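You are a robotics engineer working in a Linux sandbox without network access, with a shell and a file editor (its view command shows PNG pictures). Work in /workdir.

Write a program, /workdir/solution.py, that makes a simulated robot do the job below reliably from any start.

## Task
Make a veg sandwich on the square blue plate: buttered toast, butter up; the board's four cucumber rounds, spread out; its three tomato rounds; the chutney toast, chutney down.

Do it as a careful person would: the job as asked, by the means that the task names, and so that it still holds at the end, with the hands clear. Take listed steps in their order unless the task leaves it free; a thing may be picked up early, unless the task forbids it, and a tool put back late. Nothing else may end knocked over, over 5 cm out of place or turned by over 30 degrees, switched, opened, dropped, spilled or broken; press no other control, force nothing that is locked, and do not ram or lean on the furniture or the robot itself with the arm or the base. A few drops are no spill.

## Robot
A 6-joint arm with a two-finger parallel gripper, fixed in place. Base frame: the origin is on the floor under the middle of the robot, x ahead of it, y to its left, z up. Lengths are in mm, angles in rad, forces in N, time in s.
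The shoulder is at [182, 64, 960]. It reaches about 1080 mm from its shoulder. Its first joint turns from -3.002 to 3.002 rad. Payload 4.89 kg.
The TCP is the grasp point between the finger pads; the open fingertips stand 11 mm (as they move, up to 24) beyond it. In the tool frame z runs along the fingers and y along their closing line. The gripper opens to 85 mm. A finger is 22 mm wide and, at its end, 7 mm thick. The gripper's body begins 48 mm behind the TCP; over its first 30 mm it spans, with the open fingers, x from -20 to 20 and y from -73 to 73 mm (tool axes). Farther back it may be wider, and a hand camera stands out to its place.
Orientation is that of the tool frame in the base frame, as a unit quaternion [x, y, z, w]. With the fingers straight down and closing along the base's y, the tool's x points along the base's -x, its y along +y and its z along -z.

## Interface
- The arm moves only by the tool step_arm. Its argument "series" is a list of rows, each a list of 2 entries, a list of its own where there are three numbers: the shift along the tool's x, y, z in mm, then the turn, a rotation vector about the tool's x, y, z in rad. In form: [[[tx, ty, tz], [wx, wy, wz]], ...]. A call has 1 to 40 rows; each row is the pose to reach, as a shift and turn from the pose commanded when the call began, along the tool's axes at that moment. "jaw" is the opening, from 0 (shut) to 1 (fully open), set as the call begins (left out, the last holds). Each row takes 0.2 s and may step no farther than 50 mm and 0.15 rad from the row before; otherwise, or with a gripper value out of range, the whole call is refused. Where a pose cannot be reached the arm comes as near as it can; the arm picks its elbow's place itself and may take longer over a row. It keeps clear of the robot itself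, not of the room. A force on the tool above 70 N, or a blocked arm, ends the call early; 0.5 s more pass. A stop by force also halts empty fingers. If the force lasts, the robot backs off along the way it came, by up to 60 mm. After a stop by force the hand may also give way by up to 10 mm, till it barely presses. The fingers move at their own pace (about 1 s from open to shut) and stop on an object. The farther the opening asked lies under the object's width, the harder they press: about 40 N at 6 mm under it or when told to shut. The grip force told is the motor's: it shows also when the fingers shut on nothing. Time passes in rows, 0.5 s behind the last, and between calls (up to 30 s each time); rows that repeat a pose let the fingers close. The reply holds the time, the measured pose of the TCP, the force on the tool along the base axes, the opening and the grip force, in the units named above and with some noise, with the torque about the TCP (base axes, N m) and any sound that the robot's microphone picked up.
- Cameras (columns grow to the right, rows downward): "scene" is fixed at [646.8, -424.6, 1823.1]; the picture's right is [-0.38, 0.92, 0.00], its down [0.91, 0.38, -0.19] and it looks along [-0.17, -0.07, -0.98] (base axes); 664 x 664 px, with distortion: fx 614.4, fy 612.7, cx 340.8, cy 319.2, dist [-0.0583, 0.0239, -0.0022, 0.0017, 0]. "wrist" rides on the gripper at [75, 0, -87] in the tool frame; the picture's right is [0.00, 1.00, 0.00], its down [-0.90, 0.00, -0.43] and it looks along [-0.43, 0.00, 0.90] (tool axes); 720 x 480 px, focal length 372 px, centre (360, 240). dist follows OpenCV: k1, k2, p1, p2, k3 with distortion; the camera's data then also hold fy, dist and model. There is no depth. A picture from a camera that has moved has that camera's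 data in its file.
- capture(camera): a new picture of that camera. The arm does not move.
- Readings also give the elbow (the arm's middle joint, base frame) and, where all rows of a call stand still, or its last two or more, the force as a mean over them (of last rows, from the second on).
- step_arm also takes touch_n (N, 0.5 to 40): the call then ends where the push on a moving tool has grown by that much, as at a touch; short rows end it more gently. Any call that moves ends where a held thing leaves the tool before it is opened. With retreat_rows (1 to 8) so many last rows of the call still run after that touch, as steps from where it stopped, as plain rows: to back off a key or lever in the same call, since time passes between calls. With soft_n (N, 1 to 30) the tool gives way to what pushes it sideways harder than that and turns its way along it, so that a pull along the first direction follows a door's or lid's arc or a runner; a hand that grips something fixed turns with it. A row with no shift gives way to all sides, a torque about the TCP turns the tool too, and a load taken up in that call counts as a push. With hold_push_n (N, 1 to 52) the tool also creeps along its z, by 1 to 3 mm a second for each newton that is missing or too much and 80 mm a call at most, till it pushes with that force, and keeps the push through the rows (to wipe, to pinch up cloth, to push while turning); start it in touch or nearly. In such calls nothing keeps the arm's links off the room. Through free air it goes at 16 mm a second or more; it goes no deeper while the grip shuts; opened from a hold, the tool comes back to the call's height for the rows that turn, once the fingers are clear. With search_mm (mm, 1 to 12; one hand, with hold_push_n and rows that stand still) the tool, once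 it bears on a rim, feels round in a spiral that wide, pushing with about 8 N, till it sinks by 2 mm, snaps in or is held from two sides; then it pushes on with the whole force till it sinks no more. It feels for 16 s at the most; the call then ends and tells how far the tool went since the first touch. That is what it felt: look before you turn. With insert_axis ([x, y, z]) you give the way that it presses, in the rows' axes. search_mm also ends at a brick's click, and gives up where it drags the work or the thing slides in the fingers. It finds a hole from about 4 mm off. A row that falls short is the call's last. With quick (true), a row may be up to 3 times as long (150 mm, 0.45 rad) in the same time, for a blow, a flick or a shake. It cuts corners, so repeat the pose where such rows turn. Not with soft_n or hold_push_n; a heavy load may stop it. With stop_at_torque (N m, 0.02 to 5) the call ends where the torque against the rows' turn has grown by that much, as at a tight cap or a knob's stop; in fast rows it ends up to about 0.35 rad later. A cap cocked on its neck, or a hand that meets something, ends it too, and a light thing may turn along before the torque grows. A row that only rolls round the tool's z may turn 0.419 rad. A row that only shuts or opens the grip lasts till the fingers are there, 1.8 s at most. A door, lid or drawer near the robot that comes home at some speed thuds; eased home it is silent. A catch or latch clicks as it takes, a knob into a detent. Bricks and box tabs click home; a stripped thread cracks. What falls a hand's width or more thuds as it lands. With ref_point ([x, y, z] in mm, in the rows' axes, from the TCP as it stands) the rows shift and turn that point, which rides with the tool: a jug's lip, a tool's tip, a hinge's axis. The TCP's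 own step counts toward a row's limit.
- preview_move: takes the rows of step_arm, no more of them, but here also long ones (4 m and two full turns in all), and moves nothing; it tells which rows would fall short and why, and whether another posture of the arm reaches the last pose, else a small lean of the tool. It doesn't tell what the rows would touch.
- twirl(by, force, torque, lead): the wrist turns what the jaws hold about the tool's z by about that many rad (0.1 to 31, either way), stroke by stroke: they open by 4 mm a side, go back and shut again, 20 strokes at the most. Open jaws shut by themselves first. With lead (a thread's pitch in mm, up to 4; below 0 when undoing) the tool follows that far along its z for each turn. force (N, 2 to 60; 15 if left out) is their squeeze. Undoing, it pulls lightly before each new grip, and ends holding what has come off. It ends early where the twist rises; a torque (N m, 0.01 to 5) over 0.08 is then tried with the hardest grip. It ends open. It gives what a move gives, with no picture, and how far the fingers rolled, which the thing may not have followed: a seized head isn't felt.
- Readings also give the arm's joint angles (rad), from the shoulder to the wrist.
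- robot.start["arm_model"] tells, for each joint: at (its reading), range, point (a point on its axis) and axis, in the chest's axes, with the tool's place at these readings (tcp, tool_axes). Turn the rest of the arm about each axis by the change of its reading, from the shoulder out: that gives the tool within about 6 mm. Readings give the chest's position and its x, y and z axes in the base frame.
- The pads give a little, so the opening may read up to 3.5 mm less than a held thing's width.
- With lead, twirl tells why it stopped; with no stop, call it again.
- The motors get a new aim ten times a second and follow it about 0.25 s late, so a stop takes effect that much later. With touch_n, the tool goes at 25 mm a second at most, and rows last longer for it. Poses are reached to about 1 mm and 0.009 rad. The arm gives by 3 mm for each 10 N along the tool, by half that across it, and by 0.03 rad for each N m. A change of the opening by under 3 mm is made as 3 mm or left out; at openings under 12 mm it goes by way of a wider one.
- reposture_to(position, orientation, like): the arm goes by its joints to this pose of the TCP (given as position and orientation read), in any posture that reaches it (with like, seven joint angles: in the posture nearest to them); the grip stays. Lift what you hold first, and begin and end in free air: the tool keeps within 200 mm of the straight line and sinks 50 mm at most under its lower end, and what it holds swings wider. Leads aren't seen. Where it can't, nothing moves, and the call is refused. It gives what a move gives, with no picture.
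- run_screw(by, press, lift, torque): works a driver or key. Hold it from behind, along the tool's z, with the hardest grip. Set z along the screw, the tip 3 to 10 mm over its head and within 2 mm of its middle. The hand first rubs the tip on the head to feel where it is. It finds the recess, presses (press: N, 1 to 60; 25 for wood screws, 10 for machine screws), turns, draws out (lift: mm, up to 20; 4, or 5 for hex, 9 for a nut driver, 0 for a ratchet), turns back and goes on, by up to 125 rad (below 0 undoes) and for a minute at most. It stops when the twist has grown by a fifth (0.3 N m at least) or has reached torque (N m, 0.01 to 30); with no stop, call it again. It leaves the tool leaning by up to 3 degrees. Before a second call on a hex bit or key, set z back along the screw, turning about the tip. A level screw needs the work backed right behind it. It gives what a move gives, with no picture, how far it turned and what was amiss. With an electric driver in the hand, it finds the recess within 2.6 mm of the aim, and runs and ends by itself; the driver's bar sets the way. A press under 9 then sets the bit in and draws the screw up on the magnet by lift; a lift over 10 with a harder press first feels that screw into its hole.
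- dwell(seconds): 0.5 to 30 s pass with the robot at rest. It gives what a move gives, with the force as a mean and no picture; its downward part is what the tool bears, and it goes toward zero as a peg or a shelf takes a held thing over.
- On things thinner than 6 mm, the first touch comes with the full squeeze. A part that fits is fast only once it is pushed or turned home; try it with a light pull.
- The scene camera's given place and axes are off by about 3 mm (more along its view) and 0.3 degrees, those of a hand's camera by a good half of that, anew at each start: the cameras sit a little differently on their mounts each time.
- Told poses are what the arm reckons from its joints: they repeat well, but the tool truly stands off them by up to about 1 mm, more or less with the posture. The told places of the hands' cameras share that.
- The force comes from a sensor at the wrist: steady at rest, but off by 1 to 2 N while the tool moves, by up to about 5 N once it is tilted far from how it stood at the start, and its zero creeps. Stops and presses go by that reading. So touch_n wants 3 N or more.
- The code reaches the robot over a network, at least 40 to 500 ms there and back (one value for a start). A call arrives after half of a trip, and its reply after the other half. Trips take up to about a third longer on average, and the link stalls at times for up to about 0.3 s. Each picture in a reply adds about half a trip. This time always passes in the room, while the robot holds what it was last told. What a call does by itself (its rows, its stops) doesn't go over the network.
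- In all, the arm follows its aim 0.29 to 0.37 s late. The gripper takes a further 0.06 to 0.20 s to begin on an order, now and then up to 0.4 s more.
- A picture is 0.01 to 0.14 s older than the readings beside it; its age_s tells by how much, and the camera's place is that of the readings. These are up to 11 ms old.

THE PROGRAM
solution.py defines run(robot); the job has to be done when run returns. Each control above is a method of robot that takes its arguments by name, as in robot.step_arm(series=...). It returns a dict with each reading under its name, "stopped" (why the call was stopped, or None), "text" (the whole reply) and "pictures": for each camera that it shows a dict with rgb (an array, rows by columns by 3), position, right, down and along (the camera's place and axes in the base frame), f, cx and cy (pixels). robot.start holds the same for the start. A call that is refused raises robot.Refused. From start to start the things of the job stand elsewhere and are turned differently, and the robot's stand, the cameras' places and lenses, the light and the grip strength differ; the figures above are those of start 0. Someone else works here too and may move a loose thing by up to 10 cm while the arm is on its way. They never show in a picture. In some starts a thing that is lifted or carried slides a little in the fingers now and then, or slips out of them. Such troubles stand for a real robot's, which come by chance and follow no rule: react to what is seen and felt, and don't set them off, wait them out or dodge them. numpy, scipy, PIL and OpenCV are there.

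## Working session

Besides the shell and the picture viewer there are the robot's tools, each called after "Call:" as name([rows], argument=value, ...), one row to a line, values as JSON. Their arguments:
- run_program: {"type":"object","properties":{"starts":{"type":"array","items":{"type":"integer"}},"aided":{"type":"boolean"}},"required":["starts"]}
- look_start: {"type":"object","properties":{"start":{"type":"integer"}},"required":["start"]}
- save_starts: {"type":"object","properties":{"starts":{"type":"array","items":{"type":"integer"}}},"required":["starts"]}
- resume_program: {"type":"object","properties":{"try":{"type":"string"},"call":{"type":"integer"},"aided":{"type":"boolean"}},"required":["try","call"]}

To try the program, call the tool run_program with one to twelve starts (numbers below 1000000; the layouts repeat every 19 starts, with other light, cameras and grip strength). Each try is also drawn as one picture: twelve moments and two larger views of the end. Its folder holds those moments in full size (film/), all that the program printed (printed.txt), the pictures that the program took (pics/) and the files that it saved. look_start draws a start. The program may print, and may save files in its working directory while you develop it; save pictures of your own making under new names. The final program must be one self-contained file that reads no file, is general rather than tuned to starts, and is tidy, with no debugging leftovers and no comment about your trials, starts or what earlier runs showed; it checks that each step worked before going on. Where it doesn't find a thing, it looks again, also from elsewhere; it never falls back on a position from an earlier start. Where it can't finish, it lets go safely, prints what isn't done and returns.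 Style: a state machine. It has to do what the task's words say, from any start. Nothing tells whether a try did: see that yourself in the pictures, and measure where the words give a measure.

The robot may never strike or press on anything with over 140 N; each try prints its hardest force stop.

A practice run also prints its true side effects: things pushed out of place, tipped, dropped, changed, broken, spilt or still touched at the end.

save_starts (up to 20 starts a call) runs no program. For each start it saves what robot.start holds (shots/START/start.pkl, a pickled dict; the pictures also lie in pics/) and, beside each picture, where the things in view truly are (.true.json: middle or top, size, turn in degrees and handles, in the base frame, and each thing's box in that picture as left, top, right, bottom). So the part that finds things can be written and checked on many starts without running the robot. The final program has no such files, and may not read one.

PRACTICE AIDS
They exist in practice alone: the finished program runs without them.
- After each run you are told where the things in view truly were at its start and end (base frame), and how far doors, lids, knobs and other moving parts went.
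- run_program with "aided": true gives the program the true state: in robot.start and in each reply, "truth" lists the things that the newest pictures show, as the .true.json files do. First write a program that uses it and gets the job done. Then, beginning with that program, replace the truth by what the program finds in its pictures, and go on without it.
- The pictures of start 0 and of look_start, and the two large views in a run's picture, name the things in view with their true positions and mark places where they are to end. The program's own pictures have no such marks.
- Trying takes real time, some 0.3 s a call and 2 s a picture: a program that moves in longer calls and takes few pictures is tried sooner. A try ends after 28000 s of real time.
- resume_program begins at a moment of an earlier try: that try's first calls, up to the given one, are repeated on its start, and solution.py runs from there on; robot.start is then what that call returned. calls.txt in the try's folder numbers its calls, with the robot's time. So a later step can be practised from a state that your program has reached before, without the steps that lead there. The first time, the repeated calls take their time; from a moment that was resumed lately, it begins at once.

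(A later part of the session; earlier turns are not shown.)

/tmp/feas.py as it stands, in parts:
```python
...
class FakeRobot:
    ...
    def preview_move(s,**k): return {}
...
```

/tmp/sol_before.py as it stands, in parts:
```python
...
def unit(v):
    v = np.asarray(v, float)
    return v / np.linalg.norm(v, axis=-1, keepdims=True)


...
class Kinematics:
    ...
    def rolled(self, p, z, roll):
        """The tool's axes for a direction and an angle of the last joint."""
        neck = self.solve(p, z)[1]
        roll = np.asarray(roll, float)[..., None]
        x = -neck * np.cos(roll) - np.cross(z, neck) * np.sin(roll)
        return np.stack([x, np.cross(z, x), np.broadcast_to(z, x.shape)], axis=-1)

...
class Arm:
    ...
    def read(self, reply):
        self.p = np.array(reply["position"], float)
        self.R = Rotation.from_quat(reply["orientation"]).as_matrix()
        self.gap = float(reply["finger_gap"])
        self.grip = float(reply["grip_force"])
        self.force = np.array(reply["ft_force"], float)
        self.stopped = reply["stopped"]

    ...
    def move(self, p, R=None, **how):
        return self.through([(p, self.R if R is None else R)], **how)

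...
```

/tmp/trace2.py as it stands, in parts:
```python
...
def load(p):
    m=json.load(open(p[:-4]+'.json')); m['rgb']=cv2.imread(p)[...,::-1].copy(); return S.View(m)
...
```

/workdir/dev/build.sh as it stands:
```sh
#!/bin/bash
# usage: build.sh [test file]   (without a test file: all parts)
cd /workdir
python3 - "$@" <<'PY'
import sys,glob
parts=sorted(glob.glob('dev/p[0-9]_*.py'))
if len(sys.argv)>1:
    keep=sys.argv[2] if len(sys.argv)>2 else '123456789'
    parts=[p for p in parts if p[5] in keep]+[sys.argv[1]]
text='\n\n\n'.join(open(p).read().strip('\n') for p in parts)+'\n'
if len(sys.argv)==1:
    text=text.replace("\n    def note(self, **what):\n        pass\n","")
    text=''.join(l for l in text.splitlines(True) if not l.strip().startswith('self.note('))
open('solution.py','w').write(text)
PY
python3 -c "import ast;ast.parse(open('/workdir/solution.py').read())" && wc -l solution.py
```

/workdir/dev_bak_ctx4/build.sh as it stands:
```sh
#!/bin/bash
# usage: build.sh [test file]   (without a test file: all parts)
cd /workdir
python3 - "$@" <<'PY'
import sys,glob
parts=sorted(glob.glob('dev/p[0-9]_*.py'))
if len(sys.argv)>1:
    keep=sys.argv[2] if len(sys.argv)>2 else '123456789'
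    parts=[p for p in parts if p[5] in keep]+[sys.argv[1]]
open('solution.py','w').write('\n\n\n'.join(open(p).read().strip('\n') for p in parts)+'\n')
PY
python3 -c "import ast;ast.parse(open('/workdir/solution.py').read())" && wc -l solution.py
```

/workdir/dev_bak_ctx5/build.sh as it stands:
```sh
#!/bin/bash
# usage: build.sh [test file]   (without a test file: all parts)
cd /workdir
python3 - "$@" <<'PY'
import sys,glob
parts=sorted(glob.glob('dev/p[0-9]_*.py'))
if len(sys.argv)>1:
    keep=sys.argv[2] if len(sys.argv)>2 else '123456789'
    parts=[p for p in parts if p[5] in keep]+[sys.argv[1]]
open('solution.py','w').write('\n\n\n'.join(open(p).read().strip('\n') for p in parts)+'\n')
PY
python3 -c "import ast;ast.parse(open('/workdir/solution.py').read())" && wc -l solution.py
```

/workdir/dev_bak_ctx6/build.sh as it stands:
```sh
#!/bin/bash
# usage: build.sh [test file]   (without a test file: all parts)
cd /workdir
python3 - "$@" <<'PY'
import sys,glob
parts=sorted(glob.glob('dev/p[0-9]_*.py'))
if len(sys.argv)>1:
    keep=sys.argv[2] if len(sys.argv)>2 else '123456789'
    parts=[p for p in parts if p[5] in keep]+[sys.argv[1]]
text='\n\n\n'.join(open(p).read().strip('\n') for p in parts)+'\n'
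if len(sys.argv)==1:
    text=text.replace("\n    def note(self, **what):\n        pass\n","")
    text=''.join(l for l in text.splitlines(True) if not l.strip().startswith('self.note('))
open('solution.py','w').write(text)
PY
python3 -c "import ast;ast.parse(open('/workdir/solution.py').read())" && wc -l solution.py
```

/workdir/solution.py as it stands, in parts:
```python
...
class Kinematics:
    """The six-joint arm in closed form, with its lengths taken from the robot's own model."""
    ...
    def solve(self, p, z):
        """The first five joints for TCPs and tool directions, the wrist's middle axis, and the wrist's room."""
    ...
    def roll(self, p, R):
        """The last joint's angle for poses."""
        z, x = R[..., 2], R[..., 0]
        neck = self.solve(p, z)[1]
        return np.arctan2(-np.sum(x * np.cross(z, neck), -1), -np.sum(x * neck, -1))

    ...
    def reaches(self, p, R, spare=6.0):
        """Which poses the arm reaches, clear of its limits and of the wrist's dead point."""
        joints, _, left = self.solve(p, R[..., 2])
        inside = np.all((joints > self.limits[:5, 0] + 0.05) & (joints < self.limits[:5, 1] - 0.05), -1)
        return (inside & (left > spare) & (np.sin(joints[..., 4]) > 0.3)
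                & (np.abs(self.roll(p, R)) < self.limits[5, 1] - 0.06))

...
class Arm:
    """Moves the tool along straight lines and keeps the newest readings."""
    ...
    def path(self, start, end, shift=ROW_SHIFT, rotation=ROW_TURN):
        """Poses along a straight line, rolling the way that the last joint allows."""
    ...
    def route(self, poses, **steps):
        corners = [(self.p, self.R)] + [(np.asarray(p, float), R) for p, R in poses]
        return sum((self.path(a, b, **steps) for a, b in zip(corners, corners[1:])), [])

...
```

Call:
run_program(starts=[213,251,270,261], aided=true)

```text
start 213: the program ran to its end; ended at 165 s after 110 calls; force stops 0; side effects: none; picture: runs/034_start213/film.png
truly, at the start (base frame, mm): buttered toast middle [230.0, -463.0, 816.0], turned 179.0 degrees; cucumber round middle [886.0, -371.0, 763.0], turned 71.0 degrees; cucumber round middle [705.0, -530.0, 775.0], turned 68.0 degrees; cucumber round middle [517.0, -556.0, 763.0], turned -54.0 degrees; cucumber round middle [440.0, -396.0, 764.0], turned -133.0 degrees; tomato round middle [836.0, -558.0, 776.0], turned -75.0 degrees; tomato round middle [705.0, -368.0, 764.0], turned 127.0 degrees; tomato round middle [547.0, -472.0, 775.0], turned -42.0 degrees; chutney toast middle [229.0, -519.0, 816.0], turned 179.0 degrees; square blue plate middle [409.0, -467.0, 769.0], turned 86.0 degrees; toast rack middle [230.0, -491.0, 784.0], turned 179.0 degrees; steel chutney spoon middle [179.0, -738.0, 766.0], turned 84.0 degrees
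truly, at the end (base frame, mm): buttered toast middle [230.0, -463.0, 816.0], turned 179.0 degrees; cucumber round middle [886.0, -371.0, 763.0], turned 71.0 degrees; cucumber round middle [705.0, -530.0, 775.0], turned 68.0 degrees; cucumber round middle [517.0, -556.0, 763.0], turned -54.0 degrees; cucumber round middle [440.0, -394.0, 763.0], turned -133.0 degrees; tomato round middle [836.0, -558.0, 776.0], turned -75.0 degrees; tomato round middle [705.0, -368.0, 764.0], turned 127.0 degrees; tomato round middle [547.0, -472.0, 775.0], turned -42.0 degrees; chutney toast middle [229.0, -519.0, 816.0], turned 179.0 degrees; square blue plate middle [407.0, -496.0, 764.0], turned 87.0 degrees; sugar pot middle [945.0, -440.0, 781.0], turned -180.0 degrees; pale wooden board middle [695.0, -495.0, 766.0], turned 180.0 degrees; brass bowl middle [923.0, -550.0, 780.0], turned 180.0 degrees; brass tumbler middle [1036.0, -440.0, 797.0], turned -180.0 degrees; steel bowl of green chutney middle [700.0, -672.0, 782.0], turned 0.0 degrees; small steel dip bowl middle [950.0, -662.0, 778.0], turned 0.0 degrees
Not done: 1 x buttered toast, 4 x cucumber round, 3 x tomato round, 1 x chutney toast. The last trouble: the fingers did not find the plate's rim.
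troubles: ["the fingers did not find the plate's rim", "the fingers did not find the plate's rim", "the fingers did not find the plate's rim"]

start 251: the program ran to its end; ended at 65 s after 56 calls; force stops 0; side effects: none; picture: runs/034_start251/film.png
truly, at the start (base frame, mm): buttered toast middle [230.0, -463.0, 816.0], turned 179.0 degrees; cucumber round middle [886.0, -371.0, 763.0], turned 71.0 degrees; cucumber round middle [705.0, -530.0, 775.0], turned 68.0 degrees; cucumber round middle [517.0, -556.0, 763.0], turned -54.0 degrees; cucumber round middle [440.0, -396.0, 764.0], turned -133.0 degrees; tomato round middle [836.0, -558.0, 776.0], turned -75.0 degrees; tomato round middle [705.0, -368.0, 764.0], turned 127.0 degrees; tomato round middle [547.0, -472.0, 775.0], turned -42.0 degrees; chutney toast middle [229.0, -519.0, 816.0], turned 179.0 degrees; square blue plate middle [409.0, -467.0, 769.0], turned 86.0 degrees
truly, at the end (base frame, mm): buttered toast middle [230.0, -463.0, 816.0], turned 179.0 degrees; cucumber round middle [886.0, -371.0, 763.0], turned 71.0 degrees; cucumber round middle [705.0, -530.0, 775.0], turned 68.0 degrees; cucumber round middle [517.0, -556.0, 763.0], turned -54.0 degrees; cucumber round middle [440.0, -395.0, 763.0], turned -133.0 degrees; tomato round middle [836.0, -558.0, 776.0], turned -75.0 degrees; tomato round middle [705.0, -368.0, 764.0], turned 127.0 degrees; tomato round middle [547.0, -472.0, 775.0], turned -42.0 degrees; chutney toast middle [229.0, -519.0, 816.0], turned 179.0 degrees; square blue plate middle [406.0, -497.0, 764.0], turned 86.0 degrees; pale wooden board middle [695.0, -495.0, 766.0], turned 180.0 degrees; sugar pot middle [945.0,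 -440.0, 781.0], turned -180.0 degrees; brass bowl middle [923.0, -550.0, 780.0], turned 180.0 degrees; brass tumbler middle [1036.0, -440.0, 797.0], turned -180.0 degrees; steel bowl of green chutney middle [700.0, -672.0, 782.0], turned 0.0 degrees; small steel dip bowl middle [950.0, -662.0, 778.0], turned 0.0 degrees
troubles: []

start 270: the program ran to its end; ended at 95 s after 56 calls; force stops 0; side effects: none; picture: runs/034_start270/film.png
truly, at the start (base frame, mm): buttered toast middle [230.0, -463.0, 816.0], turned 179.0 degrees; cucumber round middle [886.0, -371.0, 763.0], turned 71.0 degrees; cucumber round middle [705.0, -530.0, 775.0], turned 68.0 degrees; cucumber round middle [517.0, -556.0, 763.0], turned -54.0 degrees; cucumber round middle [440.0, -396.0, 764.0], turned -133.0 degrees; tomato round middle [836.0, -558.0, 776.0], turned -75.0 degrees; tomato round middle [705.0, -368.0, 764.0], turned 127.0 degrees; tomato round middle [547.0, -472.0, 775.0], turned -42.0 degrees; chutney toast middle [229.0, -519.0, 816.0], turned 179.0 degrees; square blue plate middle [409.0, -467.0, 769.0], turned 86.0 degrees; toast rack middle [230.0, -491.0, 784.0], turned 179.0 degrees; steel chutney spoon middle [179.0, -738.0, 766.0], turned 84.0 degrees; bread slice middle [332.0, -738.0, 786.0]; bread slice middle [330.0, -741.0, 773.0]
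truly, at the end (base frame, mm): buttered toast middle [230.0, -463.0, 816.0], turned 179.0 degrees; cucumber round middle [886.0, -371.0, 763.0], turned 71.0 degrees; cucumber round middle [705.0, -530.0, 775.0], turned 68.0 degrees; cucumber round middle [517.0, -556.0, 763.0], turned -54.0 degrees; cucumber round middle [440.0, -396.0, 763.0], turned -133.0 degrees; tomato round middle [836.0, -558.0, 776.0], turned -75.0 degrees; tomato round middle [705.0, -368.0, 764.0], turned 127.0 degrees; tomato round middle [547.0, -472.0, 775.0], turned -42.0 degrees; chutney toast middle [229.0, -519.0, 816.0], turned 179.0 degrees; square blue plate middle [406.0, -505.0, 764.0], turned 86.0 degrees; pale wooden board middle [695.0, -495.0, 766.0], turned 180.0 degrees; sugar pot middle [945.0, -440.0, 781.0], turned -180.0 degrees; brass bowl middle [923.0, -550.0, 780.0], turned 180.0 degrees; brass tumbler middle [1036.0, -440.0, 797.0], turned -180.0 degrees; steel bowl of green chutney middle [700.0, -672.0, 782.0], turned 0.0 degrees; small steel dip bowl middle [950.0, -662.0, 778.0], turned 0.0 degrees
troubles: []

start 261: the program ran to its end; ended at 149 s after 127 calls; force stops 0; side effects: none; picture: runs/034_start261/film.png
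truly, at the start (base frame, mm): buttered toast middle [282.0, -482.0, 816.0], turned 177.0 degrees; cucumber round middle [694.0, -452.0, 771.0], turned -134.0 degrees; cucumber round middle [846.0, -493.0, 773.0], turned 27.0 degrees; cucumber round middle [559.0, -602.0, 775.0], turned 13.0 degrees; tomato round middle [808.0, -610.0, 776.0], turned 115.0 degrees; tomato round middle [573.0, -485.0, 776.0], turned -110.0 degrees; tomato round middle [658.0, -573.0, 776.0], turned -87.0 degrees; chutney toast middle [280.0, -538.0, 816.0], turned 177.0 degrees; square blue plate middle [454.0, -511.0, 769.0], turned -97.0 degrees; toast rack middle [281.0, -510.0, 784.0], turned 177.0 degrees; steel chutney spoon middle [179.0, -788.0, 766.0], turned 84.0 degrees; bread slice middle [332.0, -788.0, 786.0]; bread slice middle [330.0, -791.0, 773.0]; plate of spare bread middle [330.0, -790.0, 769.0], turned 40.0 degrees
truly, at the end (base frame, mm): buttered toast middle [282.0, -482.0, 816.0], turned 177.0 degrees; cucumber round middle [694.0, -452.0, 771.0], turned -134.0 degrees; cucumber round middle [846.0, -493.0, 773.0], turned 27.0 degrees; cucumber round middle [438.0, -451.0, 763.0], turned -26.0 degrees; cucumber round middle [559.0, -602.0, 775.0], turned 13.0 degrees; tomato round middle [808.0, -610.0, 776.0], turned 115.0 degrees; tomato round middle [573.0, -485.0, 776.0], turned -110.0 degrees; tomato round middle [658.0, -573.0, 776.0], turned -87.0 degrees; chutney toast middle [280.0, -538.0, 816.0], turned 177.0 degrees; square blue plate middle [421.0, -553.0, 764.0], turned -95.0 degrees; sugar pot middle [945.0, -490.0, 781.0], turned -180.0 degrees; pale wooden board middle [695.0, -545.0, 766.0], turned -180.0 degrees; brass bowl middle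 [923.0, -600.0, 780.0], turned 180.0 degrees; brass tumbler middle [1036.0, -490.0, 797.0], turned 180.0 degrees; steel bowl of green chutney middle [700.0, -722.0, 782.0], turned 0.0 degrees; small steel dip bowl middle [950.0, -712.0, 778.0], turned 0.0 degrees
Not done: 1 x buttered toast, 4 x cucumber round, 3 x tomato round, 1 x chutney toast. The last trouble: the fingers did not find the plate's rim.
troubles: ['the plate has been moved', 'the plate rests on something, and there is no room to draw it off', "the fingers did not find the plate's rim"]
```

```bash
cd /workdir && for s in 213 261 251; do echo "=== $s"; grep -v "toasts=\|board=\|loose=" runs/034_start$s/log.txt | cut -c1-330; done
```

```text
=== 213
      preview (row 2: the arm would meet the robot's body; short by 15.0 mm and 0.03
#2 find_plate (pic 0)
#3 survey (pic 1)
    plate=plate[409.3, -466.8, 769.3] t3 y86 s1.00  <err [0.3, 0.2, 0.3] t3 y86>
    guesses=[0.75, 0.65] crusts=[top c[232.0, -463.4, 869.2] t0 y-0 s0.64, top c[229.2, -519.3, 869.1] t0 y-1 s0.66]
    table=760.42 plate=plate[409.3, -466.8, 769.3] t3 y86 s1.00  <err [0.3, 0.2, 0.3] t3 y86>
#19 calibrate (pic 8)
    plate=plate[409.3, -466.8, 769.2] t3 y86 s1.00  <err [0.3, 0.2, 0.2] t3 y86>
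      #26 stopped: stopped in row 8: the force on the tool changed by as much as was aske F=[-0.5, -0.2, 0.7] p=[409.4, -467.6, 793.5]
      #28 stopped: stopped in row 4: the force on the tool changed by as much as was aske F=[0.0, -0.1, 0.0] p=[409.8, -467.3, 793.5]
    plate=plate[409.0, -467.2, 769.0] t3 y86 s1.00  <err [1.0, -0.2, -0.0] t3 y86>
    error=[0.13, 0.16, 0.26] table=760.05 plate=plate[409.2, -467.0, 768.9] t3 y86 s1.00  <err [1.2, 0.0, -0.1] t3 y86>
#35 free_plate (pic 12)
      #37 t45.2 p[414.2, -398.6, 805.5] gap20.4 grip0.1 F[0.1, 0.2, 0.0] asked20.0 stop=None
      #38 t47.0 p[413.5, -396.9, 796.9] gap20.4 grip0.5 F[0.5, -0.8, 2.7] asked20.0 stop=None
      #39 t48.2 p[413.4, -396.8, 796.9] gap20.4 grip0.0 F[-0.4, -0.5, 2.4] asked20.0 stop=None
      #40 t54.0 p[413.4, -396.9, 797.3] gap6.9 grip4.6 F[0.3, -0.3, 1.7] asked4.0 stop=None
        TEXT time_s: 54.0 | position: [413.4, -396.9, 797.3] | orientation: [0.033, 0.999, 0.028, 0.003] | ft_force: [0.3, -0.3, 1.7] | mean force: [0.02, -0.3, 1.61] | torque: [0.01, 0.01, -0.02] | finger_gap: 6.9 | grip_force: 4.6 | joint angles: [-1.114, 0.426, 0.0, 2.03, 2.41, 1.539, -1.047] | elbow: [144.0, -154.0, 1347.0] 
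    gap=6.90 grip=4.60 off=[-0.31, 0.22, -0.72] force=[0.3, -0.3, 1.7]
  !! TROUBLE the fingers did not find the plate's rim
#40 recover (pic 12)
      #41 t55.2 p[413.4, -396.9, 797.0] gap14.8 grip0.0 F[0.0, -0.2, 2.4] asked14.9 stop=None
      #42 t56.5 p[413.2, -396.5, 838.5] gap14.8 grip0.0 F[-0.5, -0.2, -0.4] asked14.9 stop=None
#42 survey (pic 12)
    plate=plate[408.7, -469.9, 768.5] t3 y86 s1.00  <err [0.7, 0.1, 0.5] t3 y86>
    table=760.05 plate=plate[408.7, -469.9, 768.0] t3 y86 s0.00  <err [0.7, 0.1, 0.0] t3 y86>
#53 free_plate (pic 17)
      #55 t72.7 p[412.8, -400.7, 805.7] gap20.4 grip0.1 F[0.1, -0.2, 0.2] asked20.0 stop=None
        TEXT time_s: 72.7 | position: [412.8, -400.7, 805.7] | orientation: [0.035, 0.999, 0.021, 0.001] | ft_force: [0.1, -0.2, 0.2] | torque: [0.02, 0.04, 0.01] | finger_gap: 20.4 | grip_force: 0.1 | joint angles: [-1.112, 0.412, 0.0, 2.025, 2.4, 1.55, -1.042] | elbow: [142.1, -148.9, 1350.1] | joints allow a turn about the to
      #56 stopped: stopped in row 6: the force on the tool changed by as much as was aske F=[0.4, 0.2, 1.2] p=[413.6, -399.8, 796.8]
      #56 t74.8 p[413.6, -399.8, 796.8] gap20.4 grip0.0 F[0.4, 0.2, 1.2] asked20.0 stop=stopped in row 6: the force on the tool changed by as much as was asked; the commanded pose now lies on the row's line, as far along as the tool got
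      #57 t75.9 p[413.7, -399.9, 797.0] gap20.4 grip0.0 F[0.1, 0.3, 0.5] asked20.0 stop=None
      #58 t81.7 p[413.7, -399.9, 797.2] gap6.9 grip3.9 F[0.3, -0.4, 0.8] asked4.0 stop=None
        TEXT time_s: 81.7 | position: [413.7, -399.9, 797.2] | orientation: [0.035, 0.999, 0.023, -0.003] | ft_force: [0.3, -0.4, 0.8] | mean force: [0.19, -0.06, 0.54] | torque: [0.03, 0.05, 0.03] | finger_gap: 6.9 | grip_force: 3.9 | joint angles: [-1.108, 0.431, 0.0, 2.025, 2.412, 1.555, -1.038] | elbow: [145.0, -156.0, 1346.
    gap=6.90 grip=3.90 off=[0.11, -0.15, 0.71] force=[0.3, -0.4, 0.8]
  !! TROUBLE the fingers did not find the plate's rim
#58 recover (pic 17)
      #59 t83.0 p[413.6, -399.9, 797.2] gap14.8 grip0.1 F[0.2, 0.2, 0.3] asked14.9 stop=None
      #60 t84.2 p[413.6, -399.8, 839.1] gap14.8 grip0.1 F[0.0, -0.3, -0.7] asked14.9 stop=None
#60 survey (pic 17)
    plate=plate[407.9, -471.3, 769.3] t3 y86 s1.00  <err [-0.1, -1.3, 1.3] t3 y86>
    table=760.05 plate=plate[407.9, -471.3, 768.5] t3 y86 s0.00  <err [-0.1, -1.3, 0.5] t3 y86>
#71 free_plate (pic 22)
      #73 t104.0 p[414.4, -399.3, 804.6] gap20.0 grip0.1 F[-0.2, 0.1, 0.5] asked20.0 stop=None
        TEXT time_s: 104.0 | position: [414.4, -399.3, 804.6] | orientation: [0.036, 0.999, 0.025, 0.004] | ft_force: [-0.2, 0.1, 0.5] | torque: [0.0, -0.03, -0.01] | finger_gap: 20.0 | grip_force: 0.1 | joint angles: [-1.114, 0.414, 0.0, 2.023, 2.395, 1.541, -1.044] | elbow: [142.1, -150.1, 1348.9] | joints allow a turn about t
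      #74 stopped: stopped in row 5: the force on the tool changed by as much as was aske F=[-0.1, -0.2, 1.2] p=[413.4, -401.4, 797.1]
      #74 t106.0 p[413.4, -401.4, 797.1] gap20.0 grip0.1 F[-0.1, -0.2, 1.2] asked20.0 stop=stopped in row 5: the force on the tool changed by as much as was asked; the commanded pose now lies on the row's line, as far along as the tool got
      #75 t107.0 p[413.2, -401.2, 797.1] gap20.0 grip0.1 F[0.1, -0.2, 0.7] asked20.0 stop=None
      #76 t112.9 p[413.2, -401.3, 797.2] gap6.9 grip4.6 F[0.1, -0.1, 0.5] asked4.0 stop=None
        TEXT time_s: 112.9 | position: [413.2, -401.3, 797.2] | orientation: [0.031, 0.999, 0.025, 0.003] | ft_force: [0.1, -0.1, 0.5] | mean force: [-0.07, -0.2, 0.8] | torque: [0.0, 0.06, -0.01] | finger_gap: 6.9 | grip_force: 4.6 | joint angles: [-1.117, 0.431, 0.0, 2.025, 2.414, 1.541, -1.056] | elbow: [144.0, -156.0, 1346.1
    gap=6.90 grip=4.60 off=[0.63, 0.03, -0.21] force=[0.1, -0.1, 0.5]
  !! TROUBLE the fingers did not find the plate's rim
#76 recover (pic 22)
      #77 t114.1 p[413.2, -401.3, 797.3] gap14.8 grip0.1 F[0.1, 0.0, 0.8] asked14.9 stop=None
      #78 t115.4 p[413.0, -401.4, 839.0] gap14.8 grip0.0 F[0.0, 0.1, -0.3] asked14.9 stop=None
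#78 survey (pic 22)
    plate=plate[409.4, -471.4, 768.8] t3 y-3 s1.00  <err [1.4, -0.4, 0.8] t3 y86>
    table=760.05 plate=plate[409.4, -471.4, 768.3] t3 y87 s0.00  <err [1.4, -0.4, 0.3] t3 y86>
#89 free_plate (pic 27)
      #91 t133.4 p[414.1, -401.6, 804.3] gap19.6 grip0.1 F[-0.1, -0.3, 0.1] asked20.0 stop=None
        TEXT time_s: 133.4 | position: [414.1, -401.6, 804.3] | orientation: [0.027, 0.999, 0.025, 0.002] | ft_force: [-0.1, -0.3, 0.1] | torque: [0.02, 0.0, 0.01] | finger_gap: 19.6 | grip_force: 0.1 | joint angles: [-1.114, 0.417, 0.0, 2.018, 2.395, 1.543, -1.059] | elbow: [141.9, -151.9, 1347.9] | joints allow a turn about th
      #92 stopped: stopped in row 5: the force on the tool changed by as much as was aske F=[0.5, -0.1, 1.4] p=[413.0, -400.9, 796.6]
      #92 t135.4 p[413.0, -400.9, 796.6] gap19.6 grip0.0 F[0.5, -0.1, 1.4] asked20.0 stop=stopped in row 5: the force on the tool changed by as much as was asked; the commanded pose now lies on the row's line, as far along as the tool got
      #93 t136.4 p[412.9, -400.9, 796.8] gap19.6 grip0.1 F[0.3, -0.2, 0.8] asked20.0 stop=None
      #94 GRIP 7.4 gap 6.9
      #94 t142.3 p[412.9, -401.0, 797.1] gap6.9 grip7.4 F[0.2, -0.4, 0.8] asked4.0 stop=None
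        TEXT time_s: 142.3 | position: [412.9, -401.0, 797.1] | orientation: [0.032, 0.999, 0.023, 0.004] | ft_force: [0.2, -0.4, 0.8] | mean force: [0.28, -0.36, 0.82] | torque: [0.02, 0.04, 0.01] | finger_gap: 6.9 | grip_force: 7.4 | joint angles: [-1.115, 0.429, 0.0, 2.028, 2.419, 1.543, -1.051] | elbow: [144.0, -156.0, 1346.
    gap=6.90 grip=7.40 off=[-0.53, 0.25, 0.25] force=[0.2, -0.4, 0.8]
      #95 GRIP 7.9 gap 6.9
      #95 t144.9 p[412.8, -427.5, 800.9] gap6.9 grip7.9 F[0.0, 0.5, -1.1] asked4.0 stop=None
    gap=6.90 grip=7.90 force=[0.0, 0.5, -1.1]
      #96 GRIP 7.5 gap 6.9
      #96 t147.0 p[411.8, -424.8, 790.6] gap6.9 grip7.5 F[-0.2, 0.3, -0.6] asked4.0 stop=None
    gap=6.90 grip=7.50 force=[-0.2, 0.3, -0.6]
      #97 t148.4 p[411.8, -424.8, 790.6] gap20.0 grip0.1 F[-0.1, -0.1, 0.0] asked20.0 stop=None
      #98 t149.7 p[412.0, -424.7, 840.2] gap20.0 grip0.0 F[0.0, 0.1, -0.7] asked20.0 stop=None
#98 survey (pic 27)
      ~ moved square blue plate [-2.0, -29.0, -5.0]
    plate=plate[408.0, -496.1, 764.8] t0 y-3 s1.00  <err [1.0, -0.1, 0.8] t0 y87>
    table=760.05 plate=plate[408.0, -496.0, 764.5] t0 y87 s0.00  <err [1.0, -0.0, 0.5] t0 y87>
=== 261
      preview (row 12: the arm would meet the robot's body; short by 14.0 mm and 0.0
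#2 find_plate (pic 0)
#3 survey (pic 1)
    plate=plate[453.0, -511.1, 768.2] t3 y83 s1.00  <err [-1.0, -0.1, -0.8] t4 y-97>
    guesses=[0.66, 0.58] crusts=[top c[279.3, -483.3, 868.1] t0 y-2 s0.68, top c[277.4, -539.1, 868.0] t0 y-3 s0.66]
    table=759.32 plate=plate[453.0, -511.1, 768.2] t3 y83 s1.00  <err [-1.0, -0.1, -0.8] t4 y-97>
#19 calibrate (pic 8)
    plate=plate[453.1, -512.3, 768.4] t3 y83 s1.00  <err [-0.9, -1.3, -0.6] t4 y-97>
      #26 stopped: stopped in row 7: the force on the tool changed by as much as was aske F=[0.1, -0.2, 1.3] p=[453.4, -512.8, 793.7]
      #28 stopped: stopped in row 4: the force on the tool changed by as much as was aske F=[0.2, -0.1, 0.4] p=[453.5, -512.6, 794.1]
      ~ moved cucumber round [-27.0, 2.0, 0.0]
      ~ moved square blue plate [-30.0, 1.0, 0.0]
    plate=plate[424.6, -509.7, 767.9] t3 y86 s0.99  <err [0.6, 0.3, -1.1] t3 y-94>
  !! TROUBLE the plate has been moved
#35 recover (pic 12)
      #36 t39.7 p[527.4, -568.3, 922.5] gap85.3 grip0.0 F[-0.1, 0.0, 0.2] asked85.0 stop=None
      #37 t40.9 p[527.6, -570.4, 964.9] gap85.3 grip0.0 F[-0.1, 0.1, -0.4] asked85.0 stop=None
#37 survey (pic 12)
    plate=plate[424.4, -509.1, 768.0] t3 y86 s1.00  <err [0.4, 0.9, -1.0] t3 y-94>
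    guesses=[0.65, 0.64] crusts=[top c[275.3, -537.5, 868.0] t0 y-2 s0.74, top c[277.6, -481.6, 868.2] t0 y-2 s0.83]
    table=759.17 plate=plate[424.4, -509.1, 768.0] t3 y86 s1.00  <err [0.4, 0.9, -1.0] t3 y-94>
#53 calibrate (pic 19)
    plate=plate[424.3, -508.9, 768.3] t3 y86 s0.99  <err [0.3, 1.1, -0.7] t3 y-94>
      #60 stopped: stopped in row 7: the force on the tool changed by as much as was aske F=[0.7, -0.1, 1.0] p=[424.4, -509.1, 793.9]
      #62 stopped: stopped in row 5: the force on the tool changed by as much as was aske F=[0.6, -0.3, 0.9] p=[424.6, -509.4, 793.8]
    plate=plate[424.1, -512.4, 768.2] t4 y86 s0.99  <err [0.1, -2.4, -0.8] t3 y-94>
    error=[-0.69, -1.51, -1.19] table=760.54 plate=plate[423.9, -510.5, 769.2] t3 y86 s0.99  <err [-0.1, -0.5, 0.2] t3 y-94>
#69 free_plate (pic 23)
      preview (row 7: joint 6 at its end (1 is at the shoulder); short by 11.0 mm an
      preview (row 7: joint 6 at its end (1 is at the shoulder); short by 11.0 mm an
      preview (row 7: joint 6 at its end (1 is at the shoulder); short by 11.0 mm an
      preview (row 7: joint 6 at its end (1 is at the shoulder); short by 11.0 mm an
  !! TROUBLE the plate rests on something, and there is no room to draw it off
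#73 recover (pic 23)
      #74 t79.7 p[313.8, -532.3, 908.5] gap85.3 grip0.1 F[0.7, 0.3, 0.5] asked85.0 stop=None
      #75 t80.9 p[309.7, -529.4, 949.5] gap85.3 grip0.0 F[0.8, 0.0, -0.2] asked85.0 stop=None
#75 survey (pic 23)
    plate=plate[424.5, -511.4, 769.2] t4 y86 s1.00  <err [0.5, -1.4, 0.2] t3 y-94>
      preview (row 6: joint 6 at its end (1 is at the shoulder); short by 18.0 mm an
      preview (row 6: joint 6 at its end (1 is at the shoulder); short by 16.0 mm an
    table=760.54 plate=plate[424.5, -511.4, 771.3] t4 y86 s0.00  <err [0.5, -1.4, 2.3] t3 y-94>
#88 free_plate (pic 28)
      #90 t98.8 p[430.1, -441.8, 810.1] gap19.5 grip0.0 F[0.2, -0.2, 0.0] asked20.0 stop=None
        TEXT time_s: 98.8 | position: [430.1, -441.8, 810.1] | orientation: [0.037, 0.999, 0.039, -0.001] | ft_force: [0.2, -0.2, 0.0] | torque: [0.01, 0.05, 0.02] | finger_gap: 19.5 | grip_force: 0.0 | joint angles: [-1.124, 0.485, 0.0, 1.871, 2.288, 1.538, -1.049] | elbow: [152.1, -176.1, 1336.1] | joints allow a turn about th
      #91 t101.7 p[430.0, -441.9, 800.2] gap19.5 grip0.0 F[0.3, 0.1, -0.2] asked20.0 stop=None
      #92 t102.7 p[430.0, -441.9, 800.2] gap19.5 grip0.1 F[0.2, 0.1, -0.2] asked20.0 stop=None
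      #93 t104.1 p[429.9, -442.0, 801.1] gap3.1 grip0.0 F[0.3, -0.1, 1.9] asked4.0 stop=None
    gap=3.10 grip=0.00 off=[0.04, 0.31, -0.88] force=[0.3, -0.1, 1.9]
  !! TROUBLE the fingers did not find the plate's rim
#93 recover (pic 28)
      #94 t105.2 p[429.9, -442.0, 801.1] gap10.9 grip0.1 F[0.4, 0.7, 2.5] asked11.1 stop=None
      #95 t106.5 p[429.8, -442.4, 842.6] gap11.2 grip0.1 F[0.3, 0.1, -0.5] asked11.1 stop=None
#95 survey (pic 28)
    plate=plate[423.3, -515.7, 769.4] t4 y85 s0.98  <err [-0.7, -0.7, 0.4] t3 y-95>
    table=760.54 plate=plate[423.3, -515.7, 770.4] t4 y85 s0.00  <err [-0.7, -0.7, 1.4] t3 y-95>
#106 free_plate (pic 33)
      #108 t122.9 p[430.0, -447.2, 806.9] gap20.0 grip0.0 F[0.1, -0.1, 0.3] asked20.0 stop=None
        TEXT time_s: 122.9 | position: [430.0, -447.2, 806.9] | orientation: [0.041, 0.999, 0.031, 0.0] | ft_force: [0.1, -0.1, 0.3] | torque: [0.0, 0.01, 0.03] | finger_gap: 20.0 | grip_force: 0.0 | joint angles: [-1.124, 0.496, 0.0, 1.871, 2.311, 1.543, -1.044] | elbow: [154.0, -179.0, 1334.0] | joints allow a turn about the t
      #109 t124.7 p[429.0, -446.5, 798.6] gap20.0 grip0.0 F[0.1, 0.4, 0.1] asked20.0 stop=None
      #110 t125.7 p[428.9, -446.4, 799.4] gap20.0 grip0.1 F[0.0, -0.3, -0.2] asked20.0 stop=None
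      #111 GRIP 26.4 gap 6.8
      #111 t127.2 p[429.0, -446.4, 799.4] gap6.8 grip26.4 F[0.2, -0.1, 0.0] asked4.0 stop=None
    gap=6.80 grip=26.40 off=[-0.2, -0.08, -0.92] force=[0.2, -0.1, 0.0]
      #112 GRIP 26.7 gap 6.8
      #112 t130.4 p[426.0, -485.7, 804.3] gap6.8 grip26.7 F[0.5, 0.4, -0.9] asked4.0 stop=None
    gap=6.80 grip=26.70 force=[0.5, 0.4, -0.9]
      #113 GRIP 26.3 gap 6.8
      #113 t132.5 p[426.5, -482.9, 791.1] gap6.8 grip26.3 F[0.0, -0.5, 0.5] asked4.0 stop=None
    gap=6.80 grip=26.30 force=[0.0, -0.5, 0.5]
      #114 t133.7 p[426.5, -482.9, 791.2] gap20.3 grip0.1 F[0.1, 0.0, 0.5] asked20.0 stop=None
      #115 t134.9 p[426.5, -482.6, 840.3] gap20.3 grip0.1 F[0.2, -0.1, -0.5] asked20.0 stop=None
#115 survey (pic 33)
      ~ moved square blue plate [-3.0, -43.0, -5.0]
    plate=plate[421.1, -553.6, 764.9] t0 y85 s1.00  <err [0.1, -0.6, 0.9] t0 y-95>
    table=760.54 plate=plate[421.1, -553.6, 765.0] t0 y85 s0.00  <err [0.1, -0.6, 1.0] t0 y-95>
=== 251
      preview (row 30: the arm would meet the robot's body; short by 14.0 mm and 0.0
#2 find_plate (pic 0)
#3 survey (pic 1)
    plate=plate[409.8, -463.0, 767.3] t3 y86 s0.95  <err [0.8, 4.0, -1.7] t3 y86>
    guesses=[0.77, 0.69] crusts=[top c[225.3, -461.3, 867.7] t0 y-1 s0.60, top c[226.9, -517.3, 867.5] t0 y-1 s0.57]
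    table=758.27 plate=plate[409.8, -463.0, 767.3] t3 y86 s0.95  <err [0.8, 4.0, -1.7] t3 y86>
#19 calibrate (pic 8)
    plate=plate[406.2, -466.8, 767.5] t3 y86 s0.94  <err [-2.8, 0.2, -1.5] t3 y86>
      #26 stopped: stopped in row 7: the force on the tool changed by as much as was aske F=[0.3, -0.3, 1.2] p=[407.0, -467.1, 793.7]
      #28 stopped: stopped in row 4: the force on the tool changed by as much as was aske F=[0.3, -0.2, 0.3] p=[406.0, -466.5, 793.9]
    plate=plate[412.1, -467.2, 767.5] t3 y86 s1.00  <err [3.1, -0.2, -1.5] t3 y86>
    error=[0.57, -2.94, -1.57] table=760.38 plate=plate[409.1, -467.0, 769.2] t3 y86 s0.94  <err [0.1, -0.0, 0.2] t3 y86>
#35 free_plate (pic 12)
      #37 t40.6 p[413.4, -397.3, 806.2] gap19.5 grip0.0 F[0.4, 0.0, 0.4] asked20.0 stop=None
      #38 t42.3 p[414.1, -397.1, 797.2] gap19.5 grip0.1 F[0.5, 0.1, 2.5] asked20.0 stop=None
      #39 t43.2 p[414.1, -397.2, 797.5] gap19.5 grip0.2 F[0.4, 0.2, 1.4] asked20.0 stop=None
      #40 GRIP 38.3 gap 6.7
      #40 t45.2 p[414.0, -397.1, 797.4] gap6.7 grip38.3 F[0.7, 0.0, 0.7] asked4.0 stop=None
    gap=6.70 grip=38.30 off=[-0.02, 0.04, -0.89] force=[0.7, 0.0, 0.7]
      #41 GRIP 38.7 gap 6.7
      #41 t47.9 p[412.1, -428.0, 801.7] gap6.7 grip38.7 F[0.0, 0.3, -1.1] asked4.0 stop=None
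    gap=6.70 grip=38.70 force=[0.0, 0.3, -1.1]
      #42 GRIP 39.3 gap 6.7
      #42 t49.8 p[411.9, -426.0, 790.6] gap6.7 grip39.3 F[0.6, -0.1, -0.4] asked4.0 stop=None
    gap=6.70 grip=39.30 force=[0.6, -0.1, -0.4]
      #43 t51.1 p[411.8, -426.0, 790.7] gap20.3 grip0.1 F[0.5, -0.3, 0.7] asked20.0 stop=None
      #44 t52.3 p[411.9, -426.1, 841.0] gap20.3 grip0.1 F[0.6, 0.0, 0.0] asked20.0 stop=None
#44 survey (pic 12)
      ~ moved square blue plate [-3.0, -30.0, -5.0]
    plate=plate[405.0, -496.8, 764.1] t0 y86 s0.75  <err [-1.0, 0.2, 0.1] t0 y86>
    table=760.38 plate=plate[405.0, -496.9, 764.9] t0 y86 s0.00  <err [-1.0, 0.1, 0.9] t0 y86>
```

```bash
cd /workdir; sed -n 93,159p solution.py; cat > /tmp/j6.py <<'EOF'
import sys,pickle,numpy as np
sys.path.insert(0,'/workdir/dev_bak_ctx6')
import solution_run033 as S
st=pickle.load(open('/workdir/shots/14/start.pkl','rb'))
print(np.round(st['arm_model']['range'],3).tolist())
D=pickle.load(open('/workdir/runs/034_start261/data.pkl','rb'))
kin=S.Kinematics(st)
arm=S.Arm.__new__(S.Arm); arm.kin=kin
from scipy.spatial.transform import Rotation
d=[x for x in D if x['n']<=69][-1]; arm.p,arm.R=d['p'],d['R']
R=Rotation.from_quat([0.037,0.999,0.039,-0.001]).as_matrix(); p=np.array([430,-442,800.])
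print(kin.base,np.round(kin.solve(arm.p,arm.R[:,2])[0],2),kin.roll(arm.p,arm.R))
for q,r in arm.route([(p,R)],shift=200,rotation=0.6): print(np.round(q),np.round(r[:,2],2),np.round(kin.solve(q,r[:,2])[0],2),round(float(kin.roll(q,r)),2),kin.reaches(q,r))
EOF
python /tmp/j6.py; grep -h "at its end\|did not get where" runs/0{28,29,30,31}_*/log.txt | sed 's/row [0-9]*//; s/short by.*//' | sort | uniq -c
```

```text
class Kinematics:
    """The six-joint arm in closed form, with its lengths taken from the robot's own model."""

    BODY = 245.0

    def __init__(self, start):
        model = start["arm_model"]
        point, axis = np.array(model["point"]), np.array(model["axis"])
        side = axis[1]

        def across(v):
            return np.linalg.norm(v - side * (v @ side))

        self.base = np.array(start["chest position"]) + point[0]
        self.upper = across(point[3] - point[1])
        self.fore = across(point[4] - point[3])
        self.offset = (point[5] - point[0]) @ side
        self.neck = abs((point[6] - point[5]) @ axis[5])
        self.tool = (np.array(model["tcp"]) - point[5]) @ axis[6]
        self.limits = np.delete(np.array(model["range"]), 2, axis=0)

    def solve(self, p, z):
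        """The first five joints for TCPs and tool directions, the wrist's middle axis, and the wrist's room."""
        p, z = np.broadcast_arrays(np.asarray(p, float), np.asarray(z, float))
        centre = p - self.tool * z - self.base
        radius = np.maximum(np.hypot(centre[..., 0], centre[..., 1]), self.offset + 1)
        swing = np.arctan2(centre[..., 1], centre[..., 0]) - np.arcsin(self.offset / radius)
        out, side = heading(swing), heading(swing + np.pi / 2)
        bend = np.arccos(np.clip(np.sum(z * side, -1), -1, 1))
        pitch = np.arctan2(-np.sum(z * out, -1), -z[..., 2]) + np.pi / 2
        neck = np.sin(pitch)[..., None] * out + np.cos(pitch)[..., None] * UP
        wrist = centre - self.neck * neck
        r, h = np.sum(wrist * out, -1), wrist[..., 2]
        span = np.hypot(r, h)
        cosine = (span ** 2 - self.upper ** 2 - self.fore ** 2) / (2 * self.upper * self.fore)
        elbow = np.arccos(np.clip(cosine, -1, 1))
        shoulder = np.arctan2(r, h) - np.arctan2(self.fore * np.sin(elbow), self.upper + self.fore * np.cos(elbow))
        joints = np.stack([swing, shoulder, elbow, shoulder + elbow + np.pi / 2 - pitch, bend], -1)
        return joints, neck, np.minimum(self.upper + self.fore - span, r + np.maximum(h, 0) - self.BODY)

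    def roll(self, p, R):
        """The last joint's angle for poses."""
        z, x = R[..., 2], R[..., 0]
        neck = self.solve(p, z)[1]
        return np.arctan2(-np.sum(x * np.cross(z, neck), -1), -np.sum(x * neck, -1))

    def rolled(self, p, z, roll):
        """The tool's axes for a direction and an angle of the last joint."""
        neck = self.solve(p, z)[1]
        roll = np.asarray(roll, float)[..., None]
        x = -neck * np.cos(roll) - np.cross(z, neck) * np.sin(roll)
        return np.stack([x, np.cross(z, x), np.broadcast_to(z, x.shape)], axis=-1)

    def reaches(self, p, R, spare=6.0):
        """Which poses the arm reaches, clear of its limits and of the wrist's dead point."""
        joints, _, left = self.solve(p, R[..., 2])
        inside = np.all((joints > self.limits[:5, 0] + 0.05) & (joints < self.limits[:5, 1] - 0.05), -1)
        return (inside & (left > spare) & (np.sin(joints[..., 4]) > 0.3)
                & (np.abs(self.roll(p, R)) < self.limits[5, 1] - 0.06))

    def wrist_points(self, p, R):
        """The middles of the wrist's housings."""
        joints, neck, _ = self.solve(p, R[..., 2])
        side = heading(joints[..., 0] + np.pi / 2)
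        centre = p - self.tool * R[..., 2]
        first = centre - self.neck * neck
        return np.stack([centre + 70 * R[..., 2], centre, first, first - self.offset * side], axis=-2)
[[-2.967, 2.967], [-1.658, 1.955], [0.0, 0.0], [0.035, 2.862], [-1.152, 4.765], [-2.967, 2.967], [-3.054, 3.054]]
[6.000e+01 1.000e-01 9.599e+02] [-1.49  0.26  2.04  2.53  1.24] 2.208802438605083
[ 330. -519.  893.] [ 0.29 -0.16 -0.94] [-1.44  0.28  2.04  2.52  1.3 ] 1.74 True
[ 347. -506.  878.] [ 0.25 -0.12 -0.96] [-1.38  0.31  2.02  2.5   1.35] 1.28 True
[ 364. -494.  862.] [ 0.2  -0.08 -0.98] [-1.33  0.34  2.    2.47  1.4 ] 0.81 True
[ 380. -481.  847.] [ 0.15 -0.04 -0.99] [-1.27  0.38  1.98  2.44  1.44] 0.35 True
[ 397. -468.  831.] [ 0.1  0.  -1. ] [-1.22  0.42  1.95  2.4   1.48] -0.12 True
[ 413. -455.  816.] [ 0.05  0.04 -1.  ] [-1.17  0.46  1.91  2.36  1.51] -0.58 True
[ 430. -442.  800.] [ 0.    0.08 -1.  ] [-1.12  0.5   1.88  2.31  1.54] -1.05 True
      1       preview (: joint 3 at its end (1 is at the shoulder); 
     45       preview (: joint 6 at its end (1 is at the shoulder); 
```

```bash
cd /workdir && cat > dev/t_wrap.py <<'EOF'
def run(robot):
    arm=Arm(robot)
    z=arm.R[:,2]
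    arm.move(arm.p,arm.kin.rolled(arm.p,z,2.2))
    for how in ('wrapped','unwrapped'):
        for name,steps in (('preview',dict(shift=200,rotation=0.6)),('step',{})):
            target=arm.kin.rolled(arm.p+[20,-20,0],unit(z+[0.15,0.1,0]),-2.0)
            poses=arm.route([(arm.p+[20,-20,0],target)],**steps)[:40]
            rows=arm.rows(poses)
            if how=='unwrapped':
                last=np.zeros(3)
                for r in rows:
                    v=np.array(r[1]); w=v-2*np.pi*unit(v); last=min((v,w),key=lambda u:np.linalg.norm(u-last)); r[1]=last.tolist()
            try:
                if name=='preview':
                    print(how,name,robot.preview_move(series=rows).get('would fall short'))
                else:
                    p0=arm.p.copy(); rep=robot.step_arm(series=rows); arm.read(rep)
                    print(how,name,len(rows),rep['stopped'],rep['time_s'],rep['joint angles'][-1],np.round(arm.p-poses[-1][0],1))
                    for roll in (0.1,2.2): arm.move(p0,arm.kin.rolled(p0,z,roll))
            except robot.Refused as e: print(how,name,'REFUSED',e)
EOF
ls dev/p*; dev/build.sh dev/t_wrap.py
```

```text
dev/p1_arm.py
dev/p2_view.py
dev/p3_fit.py
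dev/p4_find.py
dev/p5_room.py
dev/p6_job.py
1650 solution.py
```

Call:
run_program(starts=[0], aided=true)

```text
start 0: the program ran to its end; ended at 35 s after 11 calls; force stops 0; side effects: none; picture: runs/035_start0/film.png
truly, at the start (base frame, mm): buttered toast middle [231.0, -554.0, 816.0], turned -174.0 degrees; cucumber round middle [874.0, -503.0, 763.0], turned 37.0 degrees; cucumber round middle [570.0, -659.0, 775.0], turned 8.0 degrees; cucumber round middle [590.0, -513.0, 775.0], turned -154.0 degrees; cucumber round middle [535.0, -586.0, 774.0], turned 45.0 degrees; tomato round middle [835.0, -681.0, 773.0], turned -154.0 degrees; tomato round middle [695.0, -632.0, 776.0], turned -84.0 degrees; tomato round middle [505.0, -504.0, 769.0], turned 113.0 degrees; chutney toast middle [236.0, -610.0, 816.0], turned -174.0 degrees; square blue plate middle [444.0, -601.0, 764.0], turned -174.0 degrees; toast rack middle [233.0, -582.0, 784.0], turned -174.0 degrees
truly, at the end (base frame, mm): buttered toast middle [231.0, -554.0, 816.0], turned -174.0 degrees; cucumber round middle [874.0, -503.0, 763.0], turned 37.0 degrees; cucumber round middle [570.0, -659.0, 775.0], turned 8.0 degrees; cucumber round middle [590.0, -513.0, 775.0], turned -154.0 degrees; cucumber round middle [535.0, -586.0, 774.0], turned 45.0 degrees; tomato round middle [835.0, -681.0, 773.0], turned -154.0 degrees; tomato round middle [695.0, -632.0, 776.0], turned -84.0 degrees; tomato round middle [505.0, -504.0, 769.0], turned 113.0 degrees; chutney toast middle [236.0, -610.0, 816.0], turned -174.0 degrees; square blue plate middle [444.0, -601.0, 764.0], turned -174.0 degrees; toast rack middle [233.0, -582.0, 784.0], turned -174.0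 degrees
wrapped preview row 6, 7 (row 6: joint 6 at its end (1 is at the shoulder); short by 2.0 mm and 1.868 rad; another posture of the arm reaches the last pose)
wrapped step 31 None 12.9 -2.007 [-0.1  0.1 -0.1]
unwrapped preview None
unwrapped step 31 None 27.7 -2.0 [-0.6  0.   0.3]
```

```bash
cd /workdir && cat dev/ed.py | head -20; grep -n "def free_plate" -A 28 dev/p6_job.py; grep -n "plate_home" dev/*.py; grep -n "def rows" -A4 dev/p1_arm.py; grep -n "def move_plate" -A8 dev/p5_room.py
```

```text
import os; os.chdir('/workdir/dev')
import glob
def F(n): return glob.glob(f'/workdir/dev/p{n}_*.py')[0] if isinstance(n,int) else n
def sub(f,a,b,n=1):
    f=F(f); s=open(f).read(); assert s.count(a)>=1,(f,a); open(f,'w').write(s.replace(a,b) if n==0 else s.replace(a,b,n))
def between(f,a,b,new):
    f=F(f); s=open(f).read(); i=s.index(a); j=s.index(b,i+1) if b else len(s); open(f,'w').write(s[:i]+new+s[j:])
344:    def free_plate(self):
345-        """Draws a plate that rests on a round off it, by no more than leaves it in its place."""
346-        arm, room = self.arm, self.room
347-        if self.plate_home is None:
348-            self.plate_home = room.plate.top
349-        (p, R), lifted, drawn, down = plan_drag(arm, room, 44 - apart(room.plate.top, self.plate_home))
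350-        self.travel(p + 50 * UP, R, gap=RIM_GAP, via=[(p + 8 * UP, R)])
351-        if arm.move(p - 2 * UP, R, shift=2, touch=3) and arm.p[2] > p[2] + 1.5:
352-            raise Trouble("the fingers met something on their way to the plate's rim")
353-        self.go([(arm.p + 0.5 * UP, R)])
354-        arm.set_gap(PLATE_RIM - 3)
355-        self.note(gap=arm.gap, grip=arm.grip, off=arm.p - p, force=arm.force)
356-        if arm.grip < 5 or arm.gap > PLATE_RIM + 3:
357-            raise Trouble("the fingers did not find the plate's rim")
358-        self.go([lifted, drawn], shift=4, touch=15)
359-        self.note(gap=arm.gap, grip=arm.grip, force=arm.force)
360-        arm.move(*down, shift=2, touch=6)
361-        self.note(gap=arm.gap, grip=arm.grip, force=arm.force)
362-        arm.set_gap(RIM_GAP)
363-        self.go([(arm.p + 50 * UP, arm.R)])
364-        room.move_plate(levelled(replace(room.plate, top=room.plate.top + down[0] - p)))
365-        return State.SURVEY
366-
367-    def recover(self):
368-        if not self.room:
369-            return State.FIND_PLATE
370-        self.let_go()
371-        return State.SURVEY
372-
dev/p6_job.py:64:        self.hold = self.unchecked = self.plate_home = None
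dev/p6_job.py:347:        if self.plate_home is None:
dev/p6_job.py:348:            self.plate_home = room.plate.top
dev/p6_job.py:349:        (p, R), lifted, drawn, down = plan_drag(arm, room, 44 - apart(room.plate.top, self.plate_home))
201:    def rows(self, poses):
202-        return [[(self.R.T @ (p - self.p)).tolist(), Rotation.from_matrix(self.R.T @ R).as_rotvec().tolist()]
203-                for p, R in poses]
204-
205-    def first_short(self, poses):
96:    def move_plate(self, plate):
97-        """Notes the plate's new place; what lies on it has gone along."""
98-        old, plate = self.plate, replace(plate, top=plate.top + UP * (self.table - plate.lowest))
99-        spin = yawed(wrap(bearing(plate.R[:, 0]) - bearing(old.R[:, 0]), np.pi / 2))
100-        self.plate = Slab(PLATE, plate.top, axes_from(plate.normal, spin @ old.R[:, 1]))
101-        for slab in self.stack:
102-            slab.top, slab.R = plate.top + spin @ (slab.top - old.top), spin @ slab.R
103-
104-
```

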